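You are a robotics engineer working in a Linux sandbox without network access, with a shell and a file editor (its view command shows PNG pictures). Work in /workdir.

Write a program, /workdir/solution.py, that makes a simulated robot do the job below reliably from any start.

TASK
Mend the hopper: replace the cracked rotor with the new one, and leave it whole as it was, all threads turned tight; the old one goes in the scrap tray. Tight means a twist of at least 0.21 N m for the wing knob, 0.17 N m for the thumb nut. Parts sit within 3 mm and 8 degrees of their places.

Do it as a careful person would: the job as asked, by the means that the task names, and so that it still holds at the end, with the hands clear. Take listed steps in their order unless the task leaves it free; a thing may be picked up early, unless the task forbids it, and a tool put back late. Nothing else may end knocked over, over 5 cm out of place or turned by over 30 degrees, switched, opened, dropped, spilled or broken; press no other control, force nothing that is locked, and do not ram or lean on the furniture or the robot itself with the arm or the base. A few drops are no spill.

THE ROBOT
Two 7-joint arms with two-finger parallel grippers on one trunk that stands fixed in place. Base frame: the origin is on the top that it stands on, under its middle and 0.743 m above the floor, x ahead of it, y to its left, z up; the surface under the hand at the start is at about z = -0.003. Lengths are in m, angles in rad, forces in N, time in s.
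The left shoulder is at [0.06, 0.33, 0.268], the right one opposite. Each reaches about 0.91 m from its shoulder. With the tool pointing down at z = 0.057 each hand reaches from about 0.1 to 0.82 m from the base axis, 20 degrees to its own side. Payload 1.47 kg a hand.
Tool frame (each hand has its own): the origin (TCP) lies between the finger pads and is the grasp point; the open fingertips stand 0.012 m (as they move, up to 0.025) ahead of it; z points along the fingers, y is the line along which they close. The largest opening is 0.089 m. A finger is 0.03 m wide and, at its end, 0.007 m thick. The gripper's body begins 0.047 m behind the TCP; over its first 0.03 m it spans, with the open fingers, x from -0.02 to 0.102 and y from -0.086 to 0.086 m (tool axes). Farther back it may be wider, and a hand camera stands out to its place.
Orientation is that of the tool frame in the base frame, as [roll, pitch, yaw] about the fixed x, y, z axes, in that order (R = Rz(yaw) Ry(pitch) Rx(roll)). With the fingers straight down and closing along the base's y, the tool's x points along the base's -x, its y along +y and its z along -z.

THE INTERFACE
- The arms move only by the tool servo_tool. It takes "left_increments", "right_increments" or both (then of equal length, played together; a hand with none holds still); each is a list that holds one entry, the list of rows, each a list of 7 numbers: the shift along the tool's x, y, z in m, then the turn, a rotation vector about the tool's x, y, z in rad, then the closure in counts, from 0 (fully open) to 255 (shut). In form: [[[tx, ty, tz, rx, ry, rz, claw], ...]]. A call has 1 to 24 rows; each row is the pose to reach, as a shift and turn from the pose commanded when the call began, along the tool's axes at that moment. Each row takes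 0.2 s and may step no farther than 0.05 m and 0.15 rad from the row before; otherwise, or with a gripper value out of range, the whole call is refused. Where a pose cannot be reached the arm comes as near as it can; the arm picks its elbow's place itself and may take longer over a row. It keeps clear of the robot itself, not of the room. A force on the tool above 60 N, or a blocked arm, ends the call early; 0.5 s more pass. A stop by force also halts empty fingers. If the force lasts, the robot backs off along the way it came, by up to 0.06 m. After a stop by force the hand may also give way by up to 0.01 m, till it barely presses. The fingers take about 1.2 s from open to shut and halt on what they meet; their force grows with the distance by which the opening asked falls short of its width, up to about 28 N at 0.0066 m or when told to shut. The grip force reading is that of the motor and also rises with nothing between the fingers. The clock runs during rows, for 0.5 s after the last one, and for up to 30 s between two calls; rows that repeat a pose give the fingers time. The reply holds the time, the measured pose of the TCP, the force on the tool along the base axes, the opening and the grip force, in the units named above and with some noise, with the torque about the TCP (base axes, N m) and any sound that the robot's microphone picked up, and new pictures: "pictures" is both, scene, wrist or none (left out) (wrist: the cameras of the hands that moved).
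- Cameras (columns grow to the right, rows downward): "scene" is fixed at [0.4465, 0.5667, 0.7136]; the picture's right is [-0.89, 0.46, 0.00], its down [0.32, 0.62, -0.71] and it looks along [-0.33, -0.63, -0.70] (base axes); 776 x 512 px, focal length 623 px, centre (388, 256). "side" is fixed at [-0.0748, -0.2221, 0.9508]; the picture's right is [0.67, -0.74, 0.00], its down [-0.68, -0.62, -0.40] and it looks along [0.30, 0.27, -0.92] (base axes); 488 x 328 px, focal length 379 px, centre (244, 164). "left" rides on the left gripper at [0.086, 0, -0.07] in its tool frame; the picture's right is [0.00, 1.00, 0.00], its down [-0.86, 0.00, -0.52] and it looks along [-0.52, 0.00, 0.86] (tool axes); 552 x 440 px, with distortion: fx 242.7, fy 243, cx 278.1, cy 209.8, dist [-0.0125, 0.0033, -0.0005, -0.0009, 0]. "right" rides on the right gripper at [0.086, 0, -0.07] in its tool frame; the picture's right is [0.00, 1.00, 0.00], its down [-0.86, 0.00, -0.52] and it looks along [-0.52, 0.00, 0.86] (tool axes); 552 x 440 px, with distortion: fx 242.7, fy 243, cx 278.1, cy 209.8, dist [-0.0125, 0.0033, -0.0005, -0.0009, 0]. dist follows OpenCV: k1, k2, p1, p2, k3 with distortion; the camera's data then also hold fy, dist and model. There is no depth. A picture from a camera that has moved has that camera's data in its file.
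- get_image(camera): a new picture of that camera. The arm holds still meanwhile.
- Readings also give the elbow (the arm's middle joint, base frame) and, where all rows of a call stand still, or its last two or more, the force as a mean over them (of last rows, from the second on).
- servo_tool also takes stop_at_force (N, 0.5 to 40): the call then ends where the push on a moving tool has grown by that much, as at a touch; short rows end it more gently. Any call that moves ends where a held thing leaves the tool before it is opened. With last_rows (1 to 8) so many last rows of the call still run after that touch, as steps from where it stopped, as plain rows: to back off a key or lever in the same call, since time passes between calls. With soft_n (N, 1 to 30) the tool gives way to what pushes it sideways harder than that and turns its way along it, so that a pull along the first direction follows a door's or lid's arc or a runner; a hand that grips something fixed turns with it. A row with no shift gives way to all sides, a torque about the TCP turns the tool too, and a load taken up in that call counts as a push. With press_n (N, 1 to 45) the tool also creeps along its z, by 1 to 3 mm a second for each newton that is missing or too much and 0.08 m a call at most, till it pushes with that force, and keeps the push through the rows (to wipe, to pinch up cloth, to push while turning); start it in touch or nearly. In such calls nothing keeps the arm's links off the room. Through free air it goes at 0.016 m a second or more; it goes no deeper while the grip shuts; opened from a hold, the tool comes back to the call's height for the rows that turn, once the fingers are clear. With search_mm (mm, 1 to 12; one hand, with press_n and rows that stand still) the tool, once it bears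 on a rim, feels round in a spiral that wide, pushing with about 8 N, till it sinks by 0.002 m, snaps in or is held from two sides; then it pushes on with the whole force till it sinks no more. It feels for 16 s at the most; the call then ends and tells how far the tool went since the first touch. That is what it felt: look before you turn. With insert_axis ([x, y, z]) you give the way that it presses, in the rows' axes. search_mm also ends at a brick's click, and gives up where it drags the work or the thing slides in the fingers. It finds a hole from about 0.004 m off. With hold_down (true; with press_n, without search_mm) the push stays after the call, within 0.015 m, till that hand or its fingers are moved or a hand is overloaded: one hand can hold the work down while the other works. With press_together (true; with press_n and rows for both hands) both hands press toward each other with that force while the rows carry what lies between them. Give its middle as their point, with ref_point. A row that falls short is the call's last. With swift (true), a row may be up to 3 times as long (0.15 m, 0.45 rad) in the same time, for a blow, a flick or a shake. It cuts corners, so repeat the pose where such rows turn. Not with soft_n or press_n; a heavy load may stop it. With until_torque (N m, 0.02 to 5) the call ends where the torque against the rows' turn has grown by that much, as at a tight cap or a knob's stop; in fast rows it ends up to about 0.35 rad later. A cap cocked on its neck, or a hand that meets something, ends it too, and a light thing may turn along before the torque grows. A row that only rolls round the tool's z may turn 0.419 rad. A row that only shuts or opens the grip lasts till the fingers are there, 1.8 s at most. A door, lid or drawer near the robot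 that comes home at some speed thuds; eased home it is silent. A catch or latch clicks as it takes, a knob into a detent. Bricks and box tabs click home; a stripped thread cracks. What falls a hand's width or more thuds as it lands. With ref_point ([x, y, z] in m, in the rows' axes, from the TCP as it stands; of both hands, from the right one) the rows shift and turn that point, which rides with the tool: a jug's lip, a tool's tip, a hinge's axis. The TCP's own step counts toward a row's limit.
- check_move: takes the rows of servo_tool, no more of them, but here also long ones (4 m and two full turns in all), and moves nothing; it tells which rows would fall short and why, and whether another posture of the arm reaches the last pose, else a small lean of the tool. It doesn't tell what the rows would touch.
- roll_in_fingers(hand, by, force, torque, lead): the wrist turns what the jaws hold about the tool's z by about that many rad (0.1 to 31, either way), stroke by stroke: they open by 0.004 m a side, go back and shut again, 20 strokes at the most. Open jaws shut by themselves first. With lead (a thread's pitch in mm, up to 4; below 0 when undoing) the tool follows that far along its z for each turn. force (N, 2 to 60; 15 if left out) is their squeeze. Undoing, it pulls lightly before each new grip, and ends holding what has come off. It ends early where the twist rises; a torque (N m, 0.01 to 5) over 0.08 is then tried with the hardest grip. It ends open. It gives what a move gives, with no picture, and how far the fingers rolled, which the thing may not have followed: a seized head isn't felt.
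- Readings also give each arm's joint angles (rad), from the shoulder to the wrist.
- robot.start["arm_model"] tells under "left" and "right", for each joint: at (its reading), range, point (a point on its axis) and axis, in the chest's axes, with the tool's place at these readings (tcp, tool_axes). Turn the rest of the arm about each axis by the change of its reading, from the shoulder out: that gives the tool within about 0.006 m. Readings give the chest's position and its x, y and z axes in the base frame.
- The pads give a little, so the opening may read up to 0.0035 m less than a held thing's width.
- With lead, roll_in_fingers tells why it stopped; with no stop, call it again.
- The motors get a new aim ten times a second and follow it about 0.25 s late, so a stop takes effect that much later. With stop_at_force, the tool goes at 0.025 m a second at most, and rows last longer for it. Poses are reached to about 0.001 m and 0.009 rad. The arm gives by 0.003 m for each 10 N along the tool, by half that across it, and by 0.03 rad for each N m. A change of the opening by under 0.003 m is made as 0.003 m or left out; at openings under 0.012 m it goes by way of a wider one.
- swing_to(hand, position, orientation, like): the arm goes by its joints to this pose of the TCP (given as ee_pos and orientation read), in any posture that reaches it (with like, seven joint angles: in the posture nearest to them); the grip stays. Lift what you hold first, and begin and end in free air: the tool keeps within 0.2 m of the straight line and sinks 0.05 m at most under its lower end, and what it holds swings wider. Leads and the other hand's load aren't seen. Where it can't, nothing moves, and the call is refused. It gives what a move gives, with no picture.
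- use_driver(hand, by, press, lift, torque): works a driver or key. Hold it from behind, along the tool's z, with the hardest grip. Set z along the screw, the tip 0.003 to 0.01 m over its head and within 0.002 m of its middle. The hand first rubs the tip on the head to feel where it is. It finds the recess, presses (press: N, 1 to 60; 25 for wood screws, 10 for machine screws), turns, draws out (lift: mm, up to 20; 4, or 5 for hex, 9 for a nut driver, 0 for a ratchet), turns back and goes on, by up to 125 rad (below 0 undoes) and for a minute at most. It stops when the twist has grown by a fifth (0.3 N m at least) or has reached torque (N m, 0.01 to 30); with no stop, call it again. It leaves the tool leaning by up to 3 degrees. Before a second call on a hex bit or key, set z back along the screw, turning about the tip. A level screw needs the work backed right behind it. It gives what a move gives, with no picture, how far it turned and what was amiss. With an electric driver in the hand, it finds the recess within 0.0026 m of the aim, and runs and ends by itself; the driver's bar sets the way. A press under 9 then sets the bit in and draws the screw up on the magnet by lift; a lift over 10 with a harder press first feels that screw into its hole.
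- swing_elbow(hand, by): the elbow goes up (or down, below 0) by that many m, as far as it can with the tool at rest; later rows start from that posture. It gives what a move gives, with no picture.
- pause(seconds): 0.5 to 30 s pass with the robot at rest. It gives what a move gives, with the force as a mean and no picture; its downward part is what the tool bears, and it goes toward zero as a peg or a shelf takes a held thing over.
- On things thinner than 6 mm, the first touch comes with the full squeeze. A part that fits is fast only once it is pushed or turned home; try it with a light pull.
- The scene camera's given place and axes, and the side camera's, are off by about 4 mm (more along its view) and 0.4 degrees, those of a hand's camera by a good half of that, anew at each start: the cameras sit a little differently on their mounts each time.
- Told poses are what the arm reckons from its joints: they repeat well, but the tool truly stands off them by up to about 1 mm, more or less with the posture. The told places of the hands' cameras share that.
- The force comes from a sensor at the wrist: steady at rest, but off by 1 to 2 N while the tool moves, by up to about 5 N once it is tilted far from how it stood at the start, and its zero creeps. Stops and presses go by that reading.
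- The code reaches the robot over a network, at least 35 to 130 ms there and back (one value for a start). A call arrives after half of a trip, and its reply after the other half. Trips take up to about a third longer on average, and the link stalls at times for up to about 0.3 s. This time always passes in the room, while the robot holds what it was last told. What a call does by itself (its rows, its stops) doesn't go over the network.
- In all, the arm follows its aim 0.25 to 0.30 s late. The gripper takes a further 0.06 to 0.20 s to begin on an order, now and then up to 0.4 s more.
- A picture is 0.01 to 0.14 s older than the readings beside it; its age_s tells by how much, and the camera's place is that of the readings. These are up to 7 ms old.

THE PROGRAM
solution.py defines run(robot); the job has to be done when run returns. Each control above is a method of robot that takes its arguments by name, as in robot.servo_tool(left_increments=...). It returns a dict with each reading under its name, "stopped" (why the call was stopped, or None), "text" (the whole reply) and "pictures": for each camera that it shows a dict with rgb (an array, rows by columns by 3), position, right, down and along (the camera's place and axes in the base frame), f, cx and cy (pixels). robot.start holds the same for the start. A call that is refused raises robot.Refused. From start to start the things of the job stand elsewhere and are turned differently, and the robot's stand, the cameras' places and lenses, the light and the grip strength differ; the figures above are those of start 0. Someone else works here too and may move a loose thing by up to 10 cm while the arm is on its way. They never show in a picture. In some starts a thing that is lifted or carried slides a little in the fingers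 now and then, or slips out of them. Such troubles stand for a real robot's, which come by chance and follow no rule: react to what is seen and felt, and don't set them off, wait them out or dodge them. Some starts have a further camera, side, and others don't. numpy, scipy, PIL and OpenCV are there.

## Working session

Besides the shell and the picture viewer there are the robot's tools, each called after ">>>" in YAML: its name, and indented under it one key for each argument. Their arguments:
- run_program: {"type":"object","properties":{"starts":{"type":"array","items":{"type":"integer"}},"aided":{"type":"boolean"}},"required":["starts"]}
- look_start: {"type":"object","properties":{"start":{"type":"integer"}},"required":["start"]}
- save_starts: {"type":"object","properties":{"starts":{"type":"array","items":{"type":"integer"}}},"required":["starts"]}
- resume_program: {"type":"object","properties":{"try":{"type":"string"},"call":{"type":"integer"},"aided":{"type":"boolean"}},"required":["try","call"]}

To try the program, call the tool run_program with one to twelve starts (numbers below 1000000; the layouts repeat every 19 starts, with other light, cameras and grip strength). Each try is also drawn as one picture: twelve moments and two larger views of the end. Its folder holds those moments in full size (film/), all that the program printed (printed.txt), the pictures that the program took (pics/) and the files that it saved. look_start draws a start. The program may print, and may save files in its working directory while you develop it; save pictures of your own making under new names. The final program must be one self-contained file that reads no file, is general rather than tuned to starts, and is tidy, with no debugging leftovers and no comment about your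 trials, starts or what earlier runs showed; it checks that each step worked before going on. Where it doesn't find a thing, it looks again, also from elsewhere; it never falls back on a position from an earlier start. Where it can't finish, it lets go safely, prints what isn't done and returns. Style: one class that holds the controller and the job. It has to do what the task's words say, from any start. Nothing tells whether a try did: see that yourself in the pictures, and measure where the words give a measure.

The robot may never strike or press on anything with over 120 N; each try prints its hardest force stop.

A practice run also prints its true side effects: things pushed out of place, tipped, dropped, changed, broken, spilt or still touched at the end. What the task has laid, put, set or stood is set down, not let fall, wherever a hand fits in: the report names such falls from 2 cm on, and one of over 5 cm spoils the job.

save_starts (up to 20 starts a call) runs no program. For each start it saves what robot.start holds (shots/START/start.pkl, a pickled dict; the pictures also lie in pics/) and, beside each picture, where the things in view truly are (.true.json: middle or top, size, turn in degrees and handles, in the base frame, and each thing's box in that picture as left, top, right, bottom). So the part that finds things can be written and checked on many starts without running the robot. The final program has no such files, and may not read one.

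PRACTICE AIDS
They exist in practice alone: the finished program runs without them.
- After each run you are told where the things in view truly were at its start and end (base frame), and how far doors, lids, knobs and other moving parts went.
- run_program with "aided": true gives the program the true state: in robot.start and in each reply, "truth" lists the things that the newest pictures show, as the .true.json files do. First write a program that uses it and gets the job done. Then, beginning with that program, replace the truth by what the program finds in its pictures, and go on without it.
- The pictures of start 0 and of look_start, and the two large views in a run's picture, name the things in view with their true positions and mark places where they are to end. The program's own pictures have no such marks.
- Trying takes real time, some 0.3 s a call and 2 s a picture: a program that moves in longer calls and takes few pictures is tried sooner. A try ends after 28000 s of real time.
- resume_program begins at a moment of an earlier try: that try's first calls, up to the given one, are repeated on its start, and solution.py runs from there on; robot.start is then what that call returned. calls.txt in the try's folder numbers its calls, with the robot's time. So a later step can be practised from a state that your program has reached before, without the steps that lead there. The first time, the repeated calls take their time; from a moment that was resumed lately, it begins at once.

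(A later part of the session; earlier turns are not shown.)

```bash
cd /workdir && ls dev runs | head -150 && wc -l dev/core.py && sed -n 1,420p dev/core.py
```

```text
dev:
base.py
build.sh
cal1.py
cal2.py
common.py
core.py
core_025.py
core_028.py
core_mid.py
debug.py
dr.sh
drop.py
ds.py
e1.py
e10.py
e11.py
e12.py
e13.py
e14.py
e15.py
e16.py
e17.py
e18.py
e2.py
e3.py
e4.py
e5.py
e6.py
e7.py
e8.py
e9.py
ed.py
kin.py
last.sh
lg.sh
mont.py
off.py
pick.py
py
sm.py
sv.py
t1.py
t2.py
t3.py
t4.py
t5.py
t6.py
t7.py
t8.py
v.py
vis.py
z.py

runs:
002_start0
003_start0
004_start0
005_start0
006_start0
007_start0
008_start0
009_start0
010_start0
011_start0
012_start0
013_start0
014_start0
015_start0
016_start0
017_start0
018_start0
020_start2
020_start8
021_start0
021_start1
021_start10
021_start11
021_start2
021_start3
021_start4
021_start5
021_start6
021_start7
021_start8
021_start9
022_start0
022_start1
022_start2
022_start3
023_start0
023_start1
023_start2
023_start3
023_start4
023_start5
023_start7
023_start9
024_start0
024_start1
024_start2
024_start4
024_start9
025_start10
025_start11
025_start12
025_start13
025_start14
025_start15
025_start3
025_start4
025_start5
025_start6
025_start7
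025_start8
026_start14
026_start15
026_start16
026_start9
027_start14
027_start15
027_start16
027_start17
027_start18
027_start9
028_start15
028_start18
028_start20
028_start22
028_start26
028_start31
029_start100
029_start101
029_start102
029_start103
029_start104
029_start105
029_start106
029_start107
029_start108
029_start109
029_start110
029_start111
030_start107
031_start107
032_start112
032_start113
032_start114
032_start115
032_start116
1666 dev/core.py
"""Mend the hopper: replace its cracked rotor with the new one.

Things are found by matching their outlines with the edges in the hand cameras' pictures.
Poses are 4x4 frames. Shapes are in nominal mm about the middle of a thing's foot; their
common scale, the table's height and how each camera sits on its mount are measured first.
"""
from itertools import islice, product
from types import SimpleNamespace as Record

import cv2
import numpy as np
from numpy.linalg import inv, norm
from scipy import ndimage
from scipy.spatial.transform import Rotation

HANDS = ("left", "right")
FULL_GAP = 0.0887
TIP = 0.0255  # the nearly shut fingertips stand this far ahead of the TCP
PAD = 0.015  # half the width of a finger
EYE = 0.086, 0, -0.07  # the hand's camera in the tool frame
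LEANS = -0.55, 1.17  # how far the hand can lean over the table, toward its camera and away from it
SURVEY = [(0.40, 0.30, 0.34), (0.40, -0.02, 0.34), (0.25, -0.02, 0.32), (0.25, 0.34, 0.32)]
PARK = 0.28, 0.55  # how far ahead and how high the idle hand waits
WALL = -0.48  # the bench stands in a corner; the wall on the right may be this near
MIDDLE = 0.3, 0.08  # of the place of work
AMPLE = 0.03  # more clearance than this is no better
TALLEST, SLOPE = 0.3, 0.28  # how high other things on the table may be, and how they lean back
MAP_CORNER, MAP_CELLS, MAP_STEP = np.array([-0.1, -0.6]), (180, 290), 0.005

GREY, BLUE, YELLOW, RED = range(4)
FAIR_MATCH, GOOD_MATCH = 0.45, 0.55  # shares of a visible outline that lie on edges
ON_TABLE = [0.004, 0.004, 0, 0, 0, 0.1]  # doubt about a pose: shifts, then turns
IN_HAND = [0.004, 0.004, 0.003, 0.08, 0.08, 0.1]
FALLEN = [0.006, 0.006, 0.006, 0.25, 0.25, 0.25]
CAMERA_DOUBT = [0.003] * 3 + [0.005] * 3


def frame(shift=(0, 0, 0), turn=(0, 0, 0)):
    pose = np.eye(4)
    pose[:3, :3], pose[:3, 3] = cv2.Rodrigues(np.array(turn, float))[0], shift
    return pose


def spin(angle):
    return frame(turn=(0, 0, angle))


def raised(pose, height):
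    return frame((0, 0, height)) @ pose


def swivelled(pose, angle):
    """A pose turned about the plumb line through it."""
    return frame(pose[:3, 3], (0, 0, angle)) @ frame(-pose[:3, 3]) @ pose


def backed(pose, distance):
    return pose @ frame((0, 0, -distance))


def leaning(angle):
    return frame(turn=(0, angle, 0))


def at_least(pose, height):
    return raised(pose, max(0, height - pose[2, 3]))


def downward(position, heading):
    """The tool pointing straight down, its camera looking toward the heading."""
    return frame(position) @ spin(heading) @ leaning(np.pi)


def apply(pose, points):
    return points @ pose[:3, :3].T + pose[:3, 3]


def turn_of(pose):
    return Rotation.from_matrix(pose[:3, :3]).as_rotvec()


def heading_of(pose):
    """Which way a thing's x, or a downward tool's camera, points; told by their y."""
    return np.arctan2(-pose[0, 1], pose[1, 1])


def tilt_of(pose):
    return np.arccos(np.clip(pose[2, 2], -1, 1))


def angle_between(pose, other):
    return norm(turn_of(inv(pose) @ other))


def apart(pose, other):
    return norm(pose[:2, 3] - other[:2, 3])


def rows_for(poses, gaps):
    """The robot's rows for poses in the tool's frame; their turn may go on past half a turn."""
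    rows, last = [], np.zeros(3)
    for pose, gap in zip(poses, np.broadcast_to(gaps, len(poses))):
        short = turn_of(pose)
        long = short * (1 - 2 * np.pi / max(norm(short), 1e-9))
        last = long if norm(long - last) < norm(short - last) - 1 else short
        rows.append(np.r_[pose[:3, 3], last, 255 * (1 - min(gap / FULL_GAP, 1))].tolist())
    return rows


def angles_round(count):
    return np.arange(count) * 2 * np.pi / count


def spiral(number, spacing):
    """A level shift; in turn they cover the surroundings evenly, from the middle outward."""
    return frame(spacing * np.sqrt(number) * spin(2.4 * number)[:3, 0])


def ring(radius, count, edge, at=(0, 0)):
    """Outline rows: x, y, outward normal, then the edge (foot, top, colour, sign of its step).

    A negative radius gives a hole.
    """
    normals = np.c_[np.cos(angles_round(count)), np.sin(angles_round(count))]
    return np.c_[at + radius * normals, normals, np.tile(edge, (count, 1))]


def oblong(half_x, half_y, spacing, edge, at=(0, 0), corner=1.0):
    """Outline rows of a rectangle without its corners."""
    rows = []
    for side in (1, -1):
        xs, ys = (np.linspace(corner - half, half - corner, 2 + int(2 * half / spacing))
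                  for half in (half_x, half_y))
        rows += [(at[0] + x, at[1] + side * half_y, 0, side, *edge) for x in xs]
        rows += [(at[0] + side * half_x, at[1] + y, side, 0, *edge) for y in ys]
    return np.array(rows)


def solid(radius, foot, top, inner=-np.inf, at=(0, 0), core=(0, 0)):
    """An upright prism: what lies between two distances from an oblong core, or from a point."""
    return (*at, radius, foot, top, inner, *core, 0)


def lathed(*profile):
    """Points of a round body, from pairs of radius and height."""
    return np.vstack([ring(radius, 24, [height])[:, [0, 1, 4]] for radius, height in profile])


def hand_balls(gap):
    """The hand as balls (x, y, z, radius) in the tool frame; the first 12 are its fingertips."""
    y = 500 * gap
    half = [(x, y + 3.5, z, 4) for x in (-11, 0, 11) for z in (21.5, 10)]
    half += [(-8, y + 7.5, -7, 8), (8, y + 7.5, -7, 8), (0, y + 10, -24, 15), (0, y + 24, -40, 18),
             (0, y / 2 + 31, -64, 20), (0, 33, -90, 24)]
    both = [(x, side * y, z, radius) for x, y, z, radius in half for side in (1, -1)]
    middle = [(0, 0, -120, 45), (0, 0, -190, 45), (80, 0, -82, 32), (60, 0, -120, 35)]
    return np.array(both + middle) / 1000


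def beside(points, solids):
    """The level distances from points to the cores of solids."""
    x, y = (points[..., axis] - solids[:, axis] for axis in (0, 1))
    cos, sin = np.cos(solids[:, 8]), np.sin(solids[:, 8])
    x, y = abs(x * cos + y * sin) - solids[:, 6], abs(y * cos - x * sin) - solids[:, 7]
    return np.hypot(x.clip(min=0), y.clip(min=0)) + np.maximum(x, y).clip(max=0)


def make_thing(name, outlines, solids, symmetry, lumps=(), **more):
    """Small things also come as convex lumps (face 0), with bores in their top (1) or foot (-1)."""
    return Record(name=name, outline=np.vstack(outlines), solids=np.array(solids, float),
                  colour=int(outlines[0][0, 6]), lumps=lumps, symmetry=symmetry, pose=None,
                  seated=False, astray=False, **more)


def make_base():
    return make_thing(
        "hopper",
        [oblong(60.1, 57.85, 6, (6.8, 48.8, GREY, -1), corner=6),
         oblong(113.4, 63, 7, (6.8, 6.8, GREY, 0), corner=4), ring(45, 36, (49.7, 49.7, GREY, 1))],
        [solid(0, 0, 6.8, core=(113.4, 63)), solid(2, 6.8, 49.4, core=(58.1, 55.9)),
         solid(5.5, 49.4, 81.2), *(solid(6, 6.8, 49.6, at=(x, 0)) for x in (-95.5, 95.5)),
         *(solid(3, 49.6, 63, at=(x, 0)) for x in (-95.5, 95.5))], 2)


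# A part is gripped over its width, with the fingertips at tip_height, by one of its grips
# (sideways offset, heading), turned by one of loose_turns. It goes on its seat turned by one
# of seat_turns, and sinks by lead_in once it is in line. A thread is worked in strokes that
# span the given angles from the grip, with some spare turn for tightening; the fingers stay
# within a window of angles from square to the hopper, where they clear the bowl.
def make_nut(side):
    return make_thing(
        "thumb nut",
        [ring(11, 32, (5.1, 14.1, YELLOW, 1)), ring(-2.85, 12, (14.3, 14.3, YELLOW, 1))],
        [solid(11.7, 0, 14.1)], 360,
        [(lathed((10.7, 4.6), (11.2, 5.1), (11.2, 13.8), (10.7, 14.3)), 0),
         (lathed((5.7, 0), (5.7, 6)), 0), (lathed((2.85, 14.2)), 1), (lathed((2.85, 0)), -1)],
        seat=(95.5 * side, 0, 53.2), lead_in=3.6, middle=9.6,
        width=23, tip_height=3.5, grips=[(0, 0)], loose_turns=angles_round(24),
        seat_turns=np.add.outer([0, 0.15, -0.15, 0.3, -0.3, 0.45, -0.45], [0, np.pi]).ravel(),
        thread=Record(length=5.8, turns=6.5, engaged=6.5, span=(-0.41, 0.41), window=0.56, spare=0,
                      opening=29, strokes=4, step=0.06, tight=0.17, proofs=4))


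def make_knob():
    body = ring(9.85, 28, (0, 17, RED, 1))
    wings = oblong(19.2, 3, 2, (3.3, 16.5, RED, 1), corner=1.5)
    return make_thing(
        "wing knob", [body[abs(body[:, 1]) > 5], wings[abs(wings[:, 0]) > 13.5]],
        [solid(10.3, 0, 18), solid(0, 3.3, 16.5, core=(19.2, 3))], 2,
        [(lathed((10.05, 0), (10.05, 16.9), (7, 19), (2.5, 19.7)), 0),
         (np.array([*product((-19.3, 19.3), (-3, 3), (3.3, 16.3))]), 0), (lathed((2.85, 0)), -1)],
        seat=(0, 0, 72.7), lead_in=2.9, middle=9.8, width=20.2, tip_height=3.5, grips=[(0, 0)],
        loose_turns=angles_round(2), seat_turns=angles_round(24),
        thread=Record(length=6, turns=6.5, engaged=6.5, span=(0, np.pi), window=np.inf, spare=1,
                      opening=52, strokes=1, step=0.025, tight=0.21, proofs=8))


def make_bowl():
    ears = oblong(107.4, 11.85, 3, (0, 3.6, BLUE, 1), corner=2)
    return make_thing(
        "bowl",
        [ring(59, 60, (70.2, 70.2, BLUE, 1)), ring(-40.2, 30, (8, 9.5, BLUE, 1)),
         ears[abs(ears[:, 0]) > 64]]
        + [ring(-3.6, 10, (0, 3.6, BLUE, 1), (x, 0)) for x in (-95.5, 95.5)],
        [solid(60, 35, 70.2, 54), solid(55, 9, 35, 50), solid(54, 0, 9, 42),
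         *(solid(0, 0, 3.6, at=(x, 0), core=(27.4, 11.9)) for x in (-80, 80))], 2,
        seat=(0, 0, 49.6), lead_in=13, middle=35, width=5, tip_height=53.5,
        grips=list(product((56.2, -56.2), angles_round(2))), loose_turns=[0], seat_turns=[0],
        thread=None)


def make_rotor(name):
    face, top = (5, 5.1, GREY, 0), (22.7, 22.7, GREY, 0)
    holes = [ring(-12.1, 14, face, at) for at in ring(28.4, 6, face)[:, :2]]
    return make_thing(
        name, [ring(44, 48, face), ring(12.7, 16, top), ring(-4.6, 6, top), *holes],
        [solid(44, 0, 5.1), solid(13.5, 0, 22.7)], 6, seat=(0, 0, 49.6), lead_in=19, middle=11,
        width=25, tip_height=8, grips=[(0, 0)], loose_turns=angles_round(24),
        seat_turns=angles_round(6), thread=None)


def make_tray(half_x, half_y, height):
    rim = oblong(half_x, half_y, 6, (height / 3, height, YELLOW, 1), corner=18)
    core = half_x - 10, half_y - 10
    return make_thing("scrap tray", [rim], [solid(11, 0, height, 3, core=core),
                                            solid(11, 0, 4, core=core)], 2)


class HopperMender:
    """Sees, plans and moves. A step that goes wrong raises RuntimeError and is tried anew."""

    def __init__(self, robot):
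        self.robot, self.reply = robot, robot.start
        self.arms = {hand: self.read_arm(hand) for hand in HANDS}
        self.hand = "left"  # the one at work; the other waits out of the way
        self.held = None
        self.grip = None  # the tool in the frame of what it holds
        self.opening = 0.04  # the gap at which the fingers are free of the part at hand
        self.scale = 0.001  # metres per nominal mm
        self.table = 0.0
        self.bare = np.zeros(MAP_CELLS, bool)
        self.room = self.tall_room = None  # maps of the distance to unknown things
        self.out_of_reach, self.surveys = [], 0
        self.base, self.bowl, self.knob = make_base(), make_bowl(), make_knob()
        self.nuts = [make_nut(1), make_nut(-1)]
        self.old, self.new = make_rotor("cracked rotor"), make_rotor("new rotor")
        self.tray = None
        self.things = [self.base, self.bowl, *self.nuts, self.knob, self.old, self.new]

    # ---- The job ----

    def mend(self):
        steps = [("look over the table", self.survey, None)]
        steps += [(f"take off the {part.name}", self.set_aside, part)
                  for part in (*self.nuts, self.bowl, self.knob)]
        steps += [("put the cracked rotor in the scrap tray", self.scrap, self.old)]
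        steps += [(f"fit the {part.name}", self.install, part)
                  for part in (self.new, self.knob, self.bowl, *self.nuts)]
        steps += [("see that the cracked rotor is still in the tray", self.check_scrap, self.old)]
        for number, (text, step, part) in enumerate(steps):
            if not self.attempt(text, step, *([part] if part else [])):
                print("Not done: " + "; ".join(text for text, _, _ in steps[number:]) + ".")
                break
        else:
            print("The hopper is mended.")
        self.attempt("move the hand clear", self.park)

    def attempt(self, text, step, *arguments):
        for _ in range(8):
            try:
                step(*arguments)
                return True
            except (RuntimeError, self.robot.Refused) as trouble:
                print(f"Trying to {text}: {trouble}")
                self.let_go()
        return False

    def let_go(self):
        """Back away with an empty hand, setting down whatever it still holds."""
        for action in (self.withdraw, self.put_on_table, self.lower_here, self.withdraw):
            try:
                if self.held or action == self.withdraw:
                    action()
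            except (RuntimeError, self.robot.Refused) as trouble:
                print(f"Letting go: {trouble}")

    def set_aside(self, part):
        self.recover(part, can_wait=True)
        if part.seated:
            self.take(part, self.choose_grasp(part))
            self.put_on_table()
        for thing in self.things:
            self.recover(thing, can_wait=True)

    def scrap(self, part):
        self.recover(part)
        self.take(part, self.choose_grasp(part))
        for _ in range(3):
            expected = self.tray.pose
            _, pose = self.best_turn(raised(self.tray.pose, 0.004), angles_round(12), self.grip)
            self.travel(raised(pose @ self.grip, 0.11))
            view = self.snap()
            self.see_held(view)
            if not self.locate(self.tray, view):
                self.find(self.tray)
            elif apart(self.tray.pose, expected) < 0.006:
                break
        self.set_down(pose)
        if not self.in_tray(part):
            raise RuntimeError("it does not lie in the tray")

    def in_tray(self, part):
        self.track_down(part)
        self.locate(self.tray, self.snap())
        return not part.astray and apart(part.pose, self.tray.pose) < 0.03

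    def check_scrap(self, part):
        self.use("left")
        if not part.astray:
            self.find(part)
        if not self.in_tray(part):
            self.scrap(part)

    def install(self, part):
        self.recover(part)
        if part.seated:
            origin = self.reach_for(part, self.choose_grasp(part, way=1))
        else:
            self.fetch(part)
            origin = self.insert(part)
        if part.thread:
            self.screw_home(part, origin)
        self.release(part)
        self.track_down(part)
        if not part.seated or self.proud(part) > 0.0025:
            raise RuntimeError("it is not home")

    def fetch(self, part):
        """Take a part so that it can go on its seat, if need be by way of a better place."""
        prospects = {}
        for hand, (number, grip) in product(HANDS, enumerate(part.grips)):
            tools = [self.seat(part) @ self.grip_frame(part, grip, turn) for turn in part.seat_turns]
            prospects[hand, number] = max(self.rate(hand, tool, part, 1) for tool in tools)
        plan = self.choose_grasp(part, prospects=prospects)
        if plan.score < min(0.005, max(prospects.values()) - 0.01):
            self.take(part, self.choose_grasp(part))
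            self.put_on_table(also_for=max(prospects, key=prospects.get)[0])
            self.recover(part)
            plan = self.choose_grasp(part, prospects=prospects)
        self.take(part, plan)

    def recover(self, part, can_wait=False):
        """If a part has gone astray, find it and stand it upright, if need be in stages."""
        for _ in range(6):
            if not self.track_down(part, needed=not can_wait) or not part.astray:
                return
            plan = self.choose_pinch(part) if part.lumps else self.choose_grasp(part)
            if plan.score < -0.01 and can_wait and self.bowl.seated:
                return
            self.take(part, plan)
            self.put_on_table()
        raise RuntimeError(f"the {part.name} does not stay upright")

    def lose(self, part, reason):
        """Give up the belief of how a part lies, and with it the step."""
        self.held, part.seated, part.astray = None, False, True
        raise RuntimeError(reason)

    # ---- Taking and setting down ----

    def reach_for(self, part, plan):
        """Bring the open fingers round a part, checking on the way that it is still there."""
        if plan.score < -0.07:
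            raise RuntimeError(f"neither hand gets at the {part.name}")
        self.use(plan.hand)
        self.opening, expected = plan.opening, part.pose
        self.set_gap(plan.opening)
        self.travel(backed(part.pose @ plan.grip, 0.07))
        if not self.locate(part, self.snap()) and not part.astray:
            self.find(part)
        if apart(part.pose, expected) > 0.012 or angle_between(part.pose, expected) > 0.3:
            raise RuntimeError(f"the {part.name} has moved")
        if self.arms[self.hand].gap != plan.opening:
            self.set_gap(plan.opening)
            self.travel(backed(part.pose @ plan.grip, 0.07))
        self.require_reach(part.pose @ plan.grip, plan.sweep)
        goal, expected = part.pose @ plan.grip, part.pose
        if self.move(backed(goal, 0.035), stop_at_force=5) or self.move(goal, stop_at_force=4):
            if norm((self.tool() - goal)[:3, 3]) > 0.003:
                if part.astray:
                    self.out_of_reach.append((self.hand, goal))
                self.lose(part, f"the fingers met something over the {part.name}")
            plan.grip = inv(part.pose) @ raised(self.tool(), 0.001)
        if self.locate(part, self.snap()) and apart(part.pose, expected) > 0.005:
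            raise RuntimeError(f"the {part.name} is not between the fingers")
        self.settle(part.pose @ plan.grip)
        return self.tool()

    def take(self, part, plan):
        origin = self.reach_for(part, plan)
```

```bash
cd /workdir && sed -n 420,860p dev/core.py
```

```text
        origin = self.reach_for(part, plan)
        if part.seated and part.thread:
            self.unscrew(part, origin)
            grip = self.grip_frame(part, part.grips[0])
        else:
            grip = inv(part.pose) @ origin
        self.set_gap(0)
        self.require_grip(part)
        start, seated = self.tool(), part.seated
        self.held, self.grip, part.seated = part, grip, False
        if part.thread:
            part.thread.engaged = 0
        lift = part.lead_in * self.scale + 0.028
        clear = at_least(backed(start, 0 if seated else lift), start[2, 3] + lift)
        for _ in range(3):
            if not self.move(clear, stop_at_force=7):
                return
            if self.tool()[2, 3] < start[2, 3] + 0.005:
                break
        self.move(start, stop_at_force=15)
        self.held, part.seated = None, seated
        raise RuntimeError(f"the {part.name} does not come away")

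    def put_on_table(self, also_for=None):
        pose = self.free_spot(self.held, self.grip, {self.hand, also_for or self.hand})
        self.travel(raised(pose @ self.grip, 0.05))
        self.see_held(self.snap())
        self.set_down(pose)

    def set_down(self, pose):
        part = self.held
        pose = swivelled(pose, heading_of(self.tool()) - heading_of(pose @ self.grip))
        if self.touch_down(pose @ self.grip, 0.012) > 0.006:
            self.out_of_reach.append((self.hand, pose @ self.grip))
            raise RuntimeError(f"something is in the way of the {part.name}")
        part.pose = pose
        self.release(part)

    def touch_down(self, goal, margin):
        """Lower the tool till it bears on something; give how far over the goal it ends."""
        if not self.move(raised(goal, margin), stop_at_force=4):
            self.move(raised(goal, -margin), step=0.002, stop_at_force=2)
        return self.tool()[2, 3] - goal[2, 3]

    def release(self, part):
        """Let go of a part, and see whether it stays as it was put."""
        self.held = None
        self.set_gap(self.opening)
        self.move(raised(self.tool(), 0.08), step=0.02)
        view = self.snap()
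        if part.astray or not self.locate(part, view) or part.seated and not self.shows(part, view):
            part.seated, part.astray = False, True

    def withdraw(self):
        if not self.held:
            self.set_gap(max(self.read("finger_gap"), self.opening))
        self.move(at_least(self.tool(), self.table + 0.19), step=0.02)

    def lower_here(self):
        self.move(raised(self.tool(), self.table - self.tool()[2, 3]), stop_at_force=3)
        self.lose(self.held, f"there was no better place for the {self.held.name}")

    def require_grip(self, part):
        gap, width = self.read("finger_gap"), part.width * self.scale
        if gap < 0.4 * width or abs(gap - width) > 0.0035 and not part.astray:
            self.lose(part, f"the fingers do not hold the {part.name}")

    # ---- Fitting and threads ----

    def seat(self, part):
        """Where a part sits on the hopper, as far down its thread as it is screwed."""
        thread = part.thread
        proud = thread.length * np.clip(1 - thread.engaged / thread.turns, 0, 1) if thread else 0
        return self.base.pose @ frame(self.scale * np.add(part.seat, (0, 0, proud)))

    def proud(self, part):
        return part.pose[2, 3] - self.table - part.seat[2] * self.scale

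    def insert(self, part):
        """Set the held part on its shaft or studs, and start its thread if it has one."""
        lead_in = part.lead_in * self.scale
        for _ in range(3):
            if part.symmetry > 100:
                self.grip = spin(-heading_of(self.grip)) @ self.grip
            _, pose = self.best_turn(self.seat(part), part.seat_turns, self.grip, part, 1)
            on_base, expected = inv(self.base.pose) @ pose, self.base.pose
            self.travel(raised(pose @ self.grip, lead_in + 0.04))
            view = self.snap()
            self.see_held(view)
            if part.astray:
                raise RuntimeError(f"the {part.name} has slid in the fingers")
            if not self.locate(self.base, view):
                self.find(self.base)
                continue
            if apart(self.base.pose, expected) > 0.012:
                continue
            goal = self.base.pose @ on_base @ self.grip
            self.require_reach(goal, self.sweep(part, 1, goal))
            self.move(raised(goal, lead_in + 0.02), stop_at_force=4)
            if not self.move(raised(goal, lead_in + 0.003), stop_at_force=4):
                self.settle(raised(goal, lead_in + 0.003))
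            if self.start_thread(part, goal) if part.thread else self.slide_on(goal):
                self.held, part.pose, part.seated = None, self.seat(part), True
                return goal
            self.move(raised(self.tool(), lead_in + 0.03), step=0.01)
        raise RuntimeError(f"the {part.name} does not go on")

    def lower_to(self, height):
        """Go straight down to a touch, at most to just under this height; give how far over it."""
        self.move(raised(self.tool(), height - 0.004 - self.tool()[2, 3]), 0.002, stop_at_force=2)
        return self.tool()[2, 3] - height

    def slide_on(self, goal):
        """Lower the held part onto its seat, feeling round for it if it bears on the rim."""
        if self.lower_to(goal[2, 3]) > 0.003:
            self.play([frame()] * 2, press_n=4.5, search_mm=3,
                      insert_axis=(-self.tool()[2, :3]).tolist())
        return abs(self.tool()[2, 3] - goal[2, 3]) < 0.003

    def start_thread(self, part, goal):
        """Dab round till the part drops onto its thread; turn it back, then on till it catches."""
        lead_in, highest = part.lead_in * self.scale, -1
        back, ahead = self.span(part, 1, goal)
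        for dab in range(20):
            if dab:
                self.move(at_least(self.tool(), goal[2, 3] + lead_in + 0.003))
                self.move(raised(spiral(dab, 0.0006) @ goal, lead_in + 0.003))
            height = self.lower_to(goal[2, 3])
            highest = max(highest, height)
            if not -0.003 < height < lead_in + 0.003:
                break
            if not dab or height < max(lead_in / 2, highest - 0.0015):
                poses = self.roll_rows(1, 0, back) + self.roll_rows(1, back, min(ahead, 0.9), 0.2)
                self.play([frame((0, 0, 0.0001 * n)) @ pose for n, pose in enumerate(poses)])
                if self.is_fast():
                    return True
        return False

    def is_fast(self):
        """Pull lightly at what the fingers hold; then ease off, as the hopper would come along."""
        weight = np.median(self.arms[self.hand].weights[-3:])

        def pulls(step):
            for _ in range(6):
                self.play([frame((0, 0, step))])
                yield weight - self.read("ft_force")[2]

        if not any(pull > 1.7 for pull in pulls(-0.0006)):
            return False
        if not any(pull < 1.2 for pull in pulls(0.0008)):
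            raise RuntimeError("the pull on the hand does not ease")
        return True

    def begin_work(self, part, way, origin):
        """What turning a part needs to know. The fingers are open, so the twist felt is zero."""
        return Record(part=part, thread=part.thread, way=way, origin=origin,
                      span=self.span(part, way, origin), zero=self.read("torque")[2])

    def unscrew(self, part, origin):
        work, thread = self.begin_work(part, -1, origin), part.thread
        self.set_gap(0)
        self.require_grip(part)
        if thread.engaged > thread.turns / 3:
            self.loosen(work)
        else:
            thread.engaged = 0
        while thread.engaged > 0.5 or self.is_fast():
            if thread.engaged < -thread.turns:
                thread.engaged = thread.turns / 2
                raise RuntimeError(f"the {part.name} does not come off its thread")
            if thread.engaged < -1:  # what binds at the end of its thread is freed by turning it in
                self.play(self.roll_rows(1, 0, 0.5))
            self.strokes(work)

    def loosen(self, work):
        twists = self.wrench(work, 0.1, lambda twists: len(twists) > 6 and max(twists[-6:]) < 0.08)
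        if max(twists[-6:]) >= 0.08:
            raise RuntimeError(f"the {work.part.name} does not come loose")
        self.play(self.roll_rows(-1, 0, max(work.span[1] - self.turned(work), 0)))
        work.thread.engaged -= work.span[1] / (2 * np.pi)

    def screw_home(self, part, origin):
        thread, work = part.thread, self.begin_work(part, 1, origin)
        self.set_gap(0)
        self.require_grip(part)
        snug = self.play(self.roll_rows(1, 0, max(work.span[1] - self.turned(work), 0), 0.2),
                         until_torque=0.1)
        self.set_gap(thread.opening * self.scale)
        tool = self.tool()
        self.settle(downward((*self.seat(part)[:2, 3], tool[2, 3]), heading_of(tool)))
        work = self.begin_work(part, 1, origin)
        while not snug:
            if thread.engaged > 2 * thread.turns:
                thread.engaged = thread.turns / 2
                raise RuntimeError(f"the {part.name} does not draw tight")
            snug = self.strokes(work)
        thread.engaged = thread.turns
        self.set_gap(0)
        twists = self.wrench(work, thread.step, lambda twists: twists[-1] > 0.32
                             or sum(t >= thread.tight + 0.04 for t in twists) >= thread.proofs)
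        part.pose = self.seat(part)
        if max(twists) < thread.tight + 0.01:
            raise RuntimeError(f"the {part.name} took only {max(twists):.2f} N m")

    def turned(self, work):
        """How far the hand has turned, the way that the work goes, from where it gripped."""
        return (work.way * turn_of(inv(work.origin) @ self.tool())[2] + 1) % (2 * np.pi) - 1

    @staticmethod
    def roll_rows(way, start, end, step=0.415):
        count = max(1, int(np.ceil(abs(end - start) / step)))
        return [spin(way * angle) for angle in np.linspace(start, end, count + 1)[1:]]

    def regrip(self, work, gap, strokes=0):
        """Open, turn back and grip again at the part's height, after so many quick strokes."""
        grasp = self.seat(work.part) @ self.grip_frame(work.part, work.part.grips[0])
        advance = frame((0, 0, np.clip(self.tool()[2, 3] - grasp[2, 3], -0.002, 0.002)))
        back, ahead = np.array(work.span) - min(self.turned(work), work.span[1] + 0.05)
        rows, at = [], 0
        for stroke in range(strokes + 1):
            if stroke:
                rows += [(pose, gap) for pose in self.roll_rows(work.way, back, ahead)]
                at = ahead
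            poses = [spin(work.way * at)] + self.roll_rows(work.way, at, back)
            rows += [(pose, work.thread.opening * self.scale) for pose in poses] + [(poses[-1], gap)]
        self.play([frame()] + [advance @ pose for pose, _ in rows],
                  gaps=[rows[0][1]] + [gap for _, gap in rows])

    def strokes(self, work):
        """Turn the part on by a few light strokes; tell whether the last one met resistance."""
        span = work.span[1] - work.span[0]
        self.regrip(work, work.part.width * self.scale - 0.0045, work.thread.strokes - 1)
        self.require_grip(work.part)
        work.thread.engaged += work.way * work.thread.strokes * span / (2 * np.pi)
        work.part.pose = self.seat(work.part)
        if work.way < 0:
            return self.play(self.roll_rows(-1, 0, span))
        return self.play(self.roll_rows(1, 0, span, 0.06 + span / 20), gaps=0, until_torque=0.1)

    def wrench(self, work, step, enough):
        """Turn in small steps with the hardest grip; give the twists felt, at rest, on the way."""
        end = work.span[1] + (work.thread.spare if work.way > 0 else 0)
        twists = []
        while len(twists) < 60 and not (twists and enough(twists)):
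            if self.turned(work) + step > end + 0.03:
                self.regrip(work, 0)
            self.play([spin(work.way * step)], gaps=0)
            twists.append(work.way * (self.read("torque")[2] - work.zero))
            self.require_grip(work.part)
        return twists

    # ---- Moving ----

    def read(self, name):
        return self.reply[f"{self.hand}_{name}"]

    def tool(self):
        turn = Rotation.from_euler("xyz", self.read("orientation")).as_rotvec()
        return frame(self.read("ee_pos"), turn)

    def note(self, reply):
        """Take in new readings and keep track of what the hand holds."""
        self.reply = reply
        part = self.held
        if part:
            part.pose = self.tool() @ inv(self.grip)
            if self.read("finger_gap") < 0.4 * part.width * self.scale:
                part.pose = raised(part.pose, min(0, self.table + 0.055 - part.pose[2, 3]))
                self.lose(part, f"the {part.name} slipped out of the fingers")

    def play(self, poses, gaps=None, **options):
        """Run through poses given in the tool's frame; tell whether the call ended early."""
        arm = self.arms[self.hand]
        gaps = np.atleast_1d(arm.gap if gaps is None else gaps)
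        arm.gap = gaps[-1]
        options[f"{self.hand}_increments"] = [rows_for(poses, gaps)]
        self.note(self.robot.servo_tool(**options))
        return bool(self.reply["stopped"])

    def set_gap(self, gap):
        self.play([frame()], gaps=gap)

    def move(self, goal, step=0.04, **options):
        """Go straight to a pose; tell whether the tool was stopped on the way."""
        for _ in range(4):
            way = inv(self.tool()) @ goal
            shift, turn = way[:3, 3], turn_of(way)
            count = 1 + int(max(norm(shift) / step, norm(turn) / 0.14))
            shares = np.arange(1, min(count, 24) + 1) / count
            if self.play([frame(share * shift, share * turn) for share in shares], **options):
                return True
            if count <= 24:
                break
        if norm((self.tool() - goal)[:3, 3]) > max(0.008, step):
            self.out_of_reach.append((self.hand, goal))
            raise RuntimeError("the arm fell short")
        return False

    def settle(self, goal):
        for _ in range(4):
            way = inv(self.tool()) @ goal
            if norm(way[:2, 3]) < 0.0005 and abs(way[2, 3]) < 0.0012 and norm(turn_of(way)) < 0.012:
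                break
            self.move(self.tool() @ frame(0.7 * way[:3, 3], 0.7 * turn_of(way)), step=0.003)

    def travel(self, goal):
        """Go over to a pose; if the robot finds no way there, go upright and wide of its mast."""
        try:
            if not self.glide(goal):
                self.swing(goal)
        except self.robot.Refused:
            self.out_of_reach.append((self.hand, goal))
            start, end = (at_least(pose, self.table + 0.25) for pose in (self.tool(), goal))
            first, last = (downward((max(0.23, pose[0, 3]), *pose[1:3, 3]), heading_of(pose))
                           for pose in (start, end))
            self.move(start)
            self.move(first, step=0.02)
            self.swing(last)
            self.move(end, step=0.02)
            self.move(goal, step=0.02)
            self.out_of_reach.pop()

    def glide(self, goal):
        """Go straight over to a near pose, as low as is clear; tell whether there is such a way."""
        start = self.tool()
        ends = [self.posture(self.hand, pose) for pose in (start, goal)]
        if any(angles is None for angles in ends) or angle_between(start, goal) > 2.8:
            return False
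        lagging, tucked = abs(ends[0][2] - self.read("joint angles")[2]), ends[0][2] + ends[1][2]
        if lagging > 0.7 or apart(start, goal) > (0.04 if tucked else 0.3):
            return False  # the elbow keeps to its planned place only in a swing
        wanted = np.minimum(*(self.gaps(self.hand, angles) for angles in ends)).clip(max=0.022)
        for height in max(start[2, 3], goal[2, 3]) + np.arange(0, 0.2, 0.015):
            first, last = (at_least(pose, height) for pose in (start, goal))
            way = inv(first) @ last
            path = [self.posture(self.hand, first @ frame(share * way[:3, 3], share * turn_of(way)))
                    for share in np.linspace(0, 1, 16)]
            if any(angles is None for angles in path) or abs(np.diff(path, axis=0)).max() > 0.4:
                return False
            if all((self.gaps(self.hand, angles) > wanted - 0.002).all() for angles in path):
                if not self.in_reach([first, last, goal]):
                    return False
                for pose in (first, last, goal):
                    if norm(pose - self.tool()) > 0.01 and self.move(pose, step=0.02):
                        raise RuntimeError("the arm was stopped on its way")
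                return True
        return False

    def swing(self, goal):
        """Swing over to a pose, no higher than it takes to pass clear of everything."""
        start, first, best = self.tool(), self.read("joint angles"), None
        for height in self.table + np.arange(0.15, 0.5, 0.025):
            angles, last = (self.posture(self.hand, at_least(pose, height)) for pose in (start, goal))
            if angles is not None:
                start, first = at_least(start, height), angles
            if last is None:
                continue
            path = np.linspace(first, last, 20)
            clearance = min(0.025, *(self.gaps(self.hand, angles).min() for angles in path))
            if best is None or clearance > best.clearance + 0.001:
                best = Record(clearance=clearance, start=start, end=at_least(goal, height), like=last)
            if clearance >= 0.025:
                break
        if best is None:
            raise RuntimeError("the place is out of reach")
        if best.start[2, 3] > self.tool()[2, 3] + 0.003:
            self.move(best.start, step=0.03)
        self.note(self.robot.swing_to(
            hand=self.hand, position=best.end[:3, 3].tolist(), like=best.like.tolist(),
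            orientation=Rotation.from_matrix(goal[:3, :3]).as_euler("xyz").tolist()))
        if self.reply["stopped"]:
            raise RuntimeError("the arm was stopped on its way")
        if best.end[2, 3] > goal[2, 3] + 0.003:
            self.move(goal, step=0.02)

    def park(self):
        self.travel(downward((PARK[0], self.arms[self.hand].points[0, 1], PARK[1]), np.pi))

    def use(self, hand):
        if hand != self.hand:
            self.park()
            self.hand = hand
        if not self.arms[hand].calibrated:
            self.calibrate(self.look_round(self.round_hopper()))

    def in_reach(self, poses):
        """Ask the robot whether the tool gets through these poses."""
        rows = rows_for([inv(self.tool()) @ pose for pose in poses], self.read("finger_gap"))
        reply = self.robot.check_move(**{f"{self.hand}_increments": [rows]})
        return "fall short" not in reply["text"]

    def require_reach(self, goal, sweep=(0, 0)):
        if not self.in_reach([goal @ spin(angle) for angle in np.linspace(*sweep, 6)]):
            self.out_of_reach.append((self.hand, goal))
            raise RuntimeError("the arm does not get there this way")

    # ---- Planning ----

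    def read_arm(self, hand):
        model = self.reply["arm_model"][hand]
        chest, tool = frame(self.reply["chest position"]), frame(model["tcp"])
        chest[:3, :3] = np.transpose(self.reply["chest axes"])
        tool[:3, :3] = np.transpose(model["tool_axes"])
        return Record(at=np.array(model["at"]), limits=np.array(model["range"]), tool=chest @ tool,
                      points=apply(chest, np.array(model["point"])),
                      axes=np.array(model["axis"]) @ chest[:3, :3].T, tuck=0.22 * (hand == "right"),
                      gap=FULL_GAP, weights=[], mount=frame(), white=None, calibrated=False)

    def links(self, hand, angles):
        """The tool's pose and the joints' places and axes at these joint angles."""
        arm, motion, points, axes = self.arms[hand], frame(), [], []
        for point, axis, angle in zip(arm.points, arm.axes, angles - arm.at):
            points.append(apply(motion, point))
            axes.append(motion[:3, :3] @ axis)
            motion = motion @ frame(point, angle * axis) @ frame(-point)
        return motion @ arm.tool, np.array(points), np.array(axes)

    def posture(self, hand, goal):
        """Joint angles that reach a pose, or None. The elbow is up, and tucked in by the wall."""
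        arm, free = self.arms[hand], [0, 1, 3, 4, 5, 6]
        x, y = goal[:2, 3] - arm.points[0, :2]
        bearing, tuck = np.arctan2(y, x), np.interp(np.hypot(x, y), (0.3, 0.45), (arm.tuck, 0))
        angles = np.array([bearing - tuck, 0, tuck, 2.2, 0, 1, bearing - heading_of(goal) + np.pi])
        angles[::2] *= np.sign(arm.axes[0, 2])
        for _ in range(30):
            tool, points, axes = self.links(hand, angles)
            error = np.r_[goal[:3, 3] - tool[:3, 3], 0.3 * turn_of(goal @ inv(tool))]
            if norm(error) < 1e-4:
                angles[6] = (angles[6] + np.pi) % (2 * np.pi) - np.pi
                slack = np.minimum(angles - arm.limits[:, 0], arm.limits[:, 1] - angles)
                return angles if slack.min() > 0.03 else None
            jacobian = np.r_[np.cross(axes, tool[:3, 3] - points).T, 0.3 * axes.T][:, free]
            change = jacobian.T @ np.linalg.solve(jacobian @ jacobian.T + 1e-4 * np.eye(6), error)
            angles[free] += change * min(1, 0.5 / abs(change).max())
        return None

    def solids(self, things):
        """The things' solids in the base frame; those of a tilted thing are drawn round it."""
        rows = [np.empty((0, 9))]
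        for thing in things:
            if thing.pose is not None:
```

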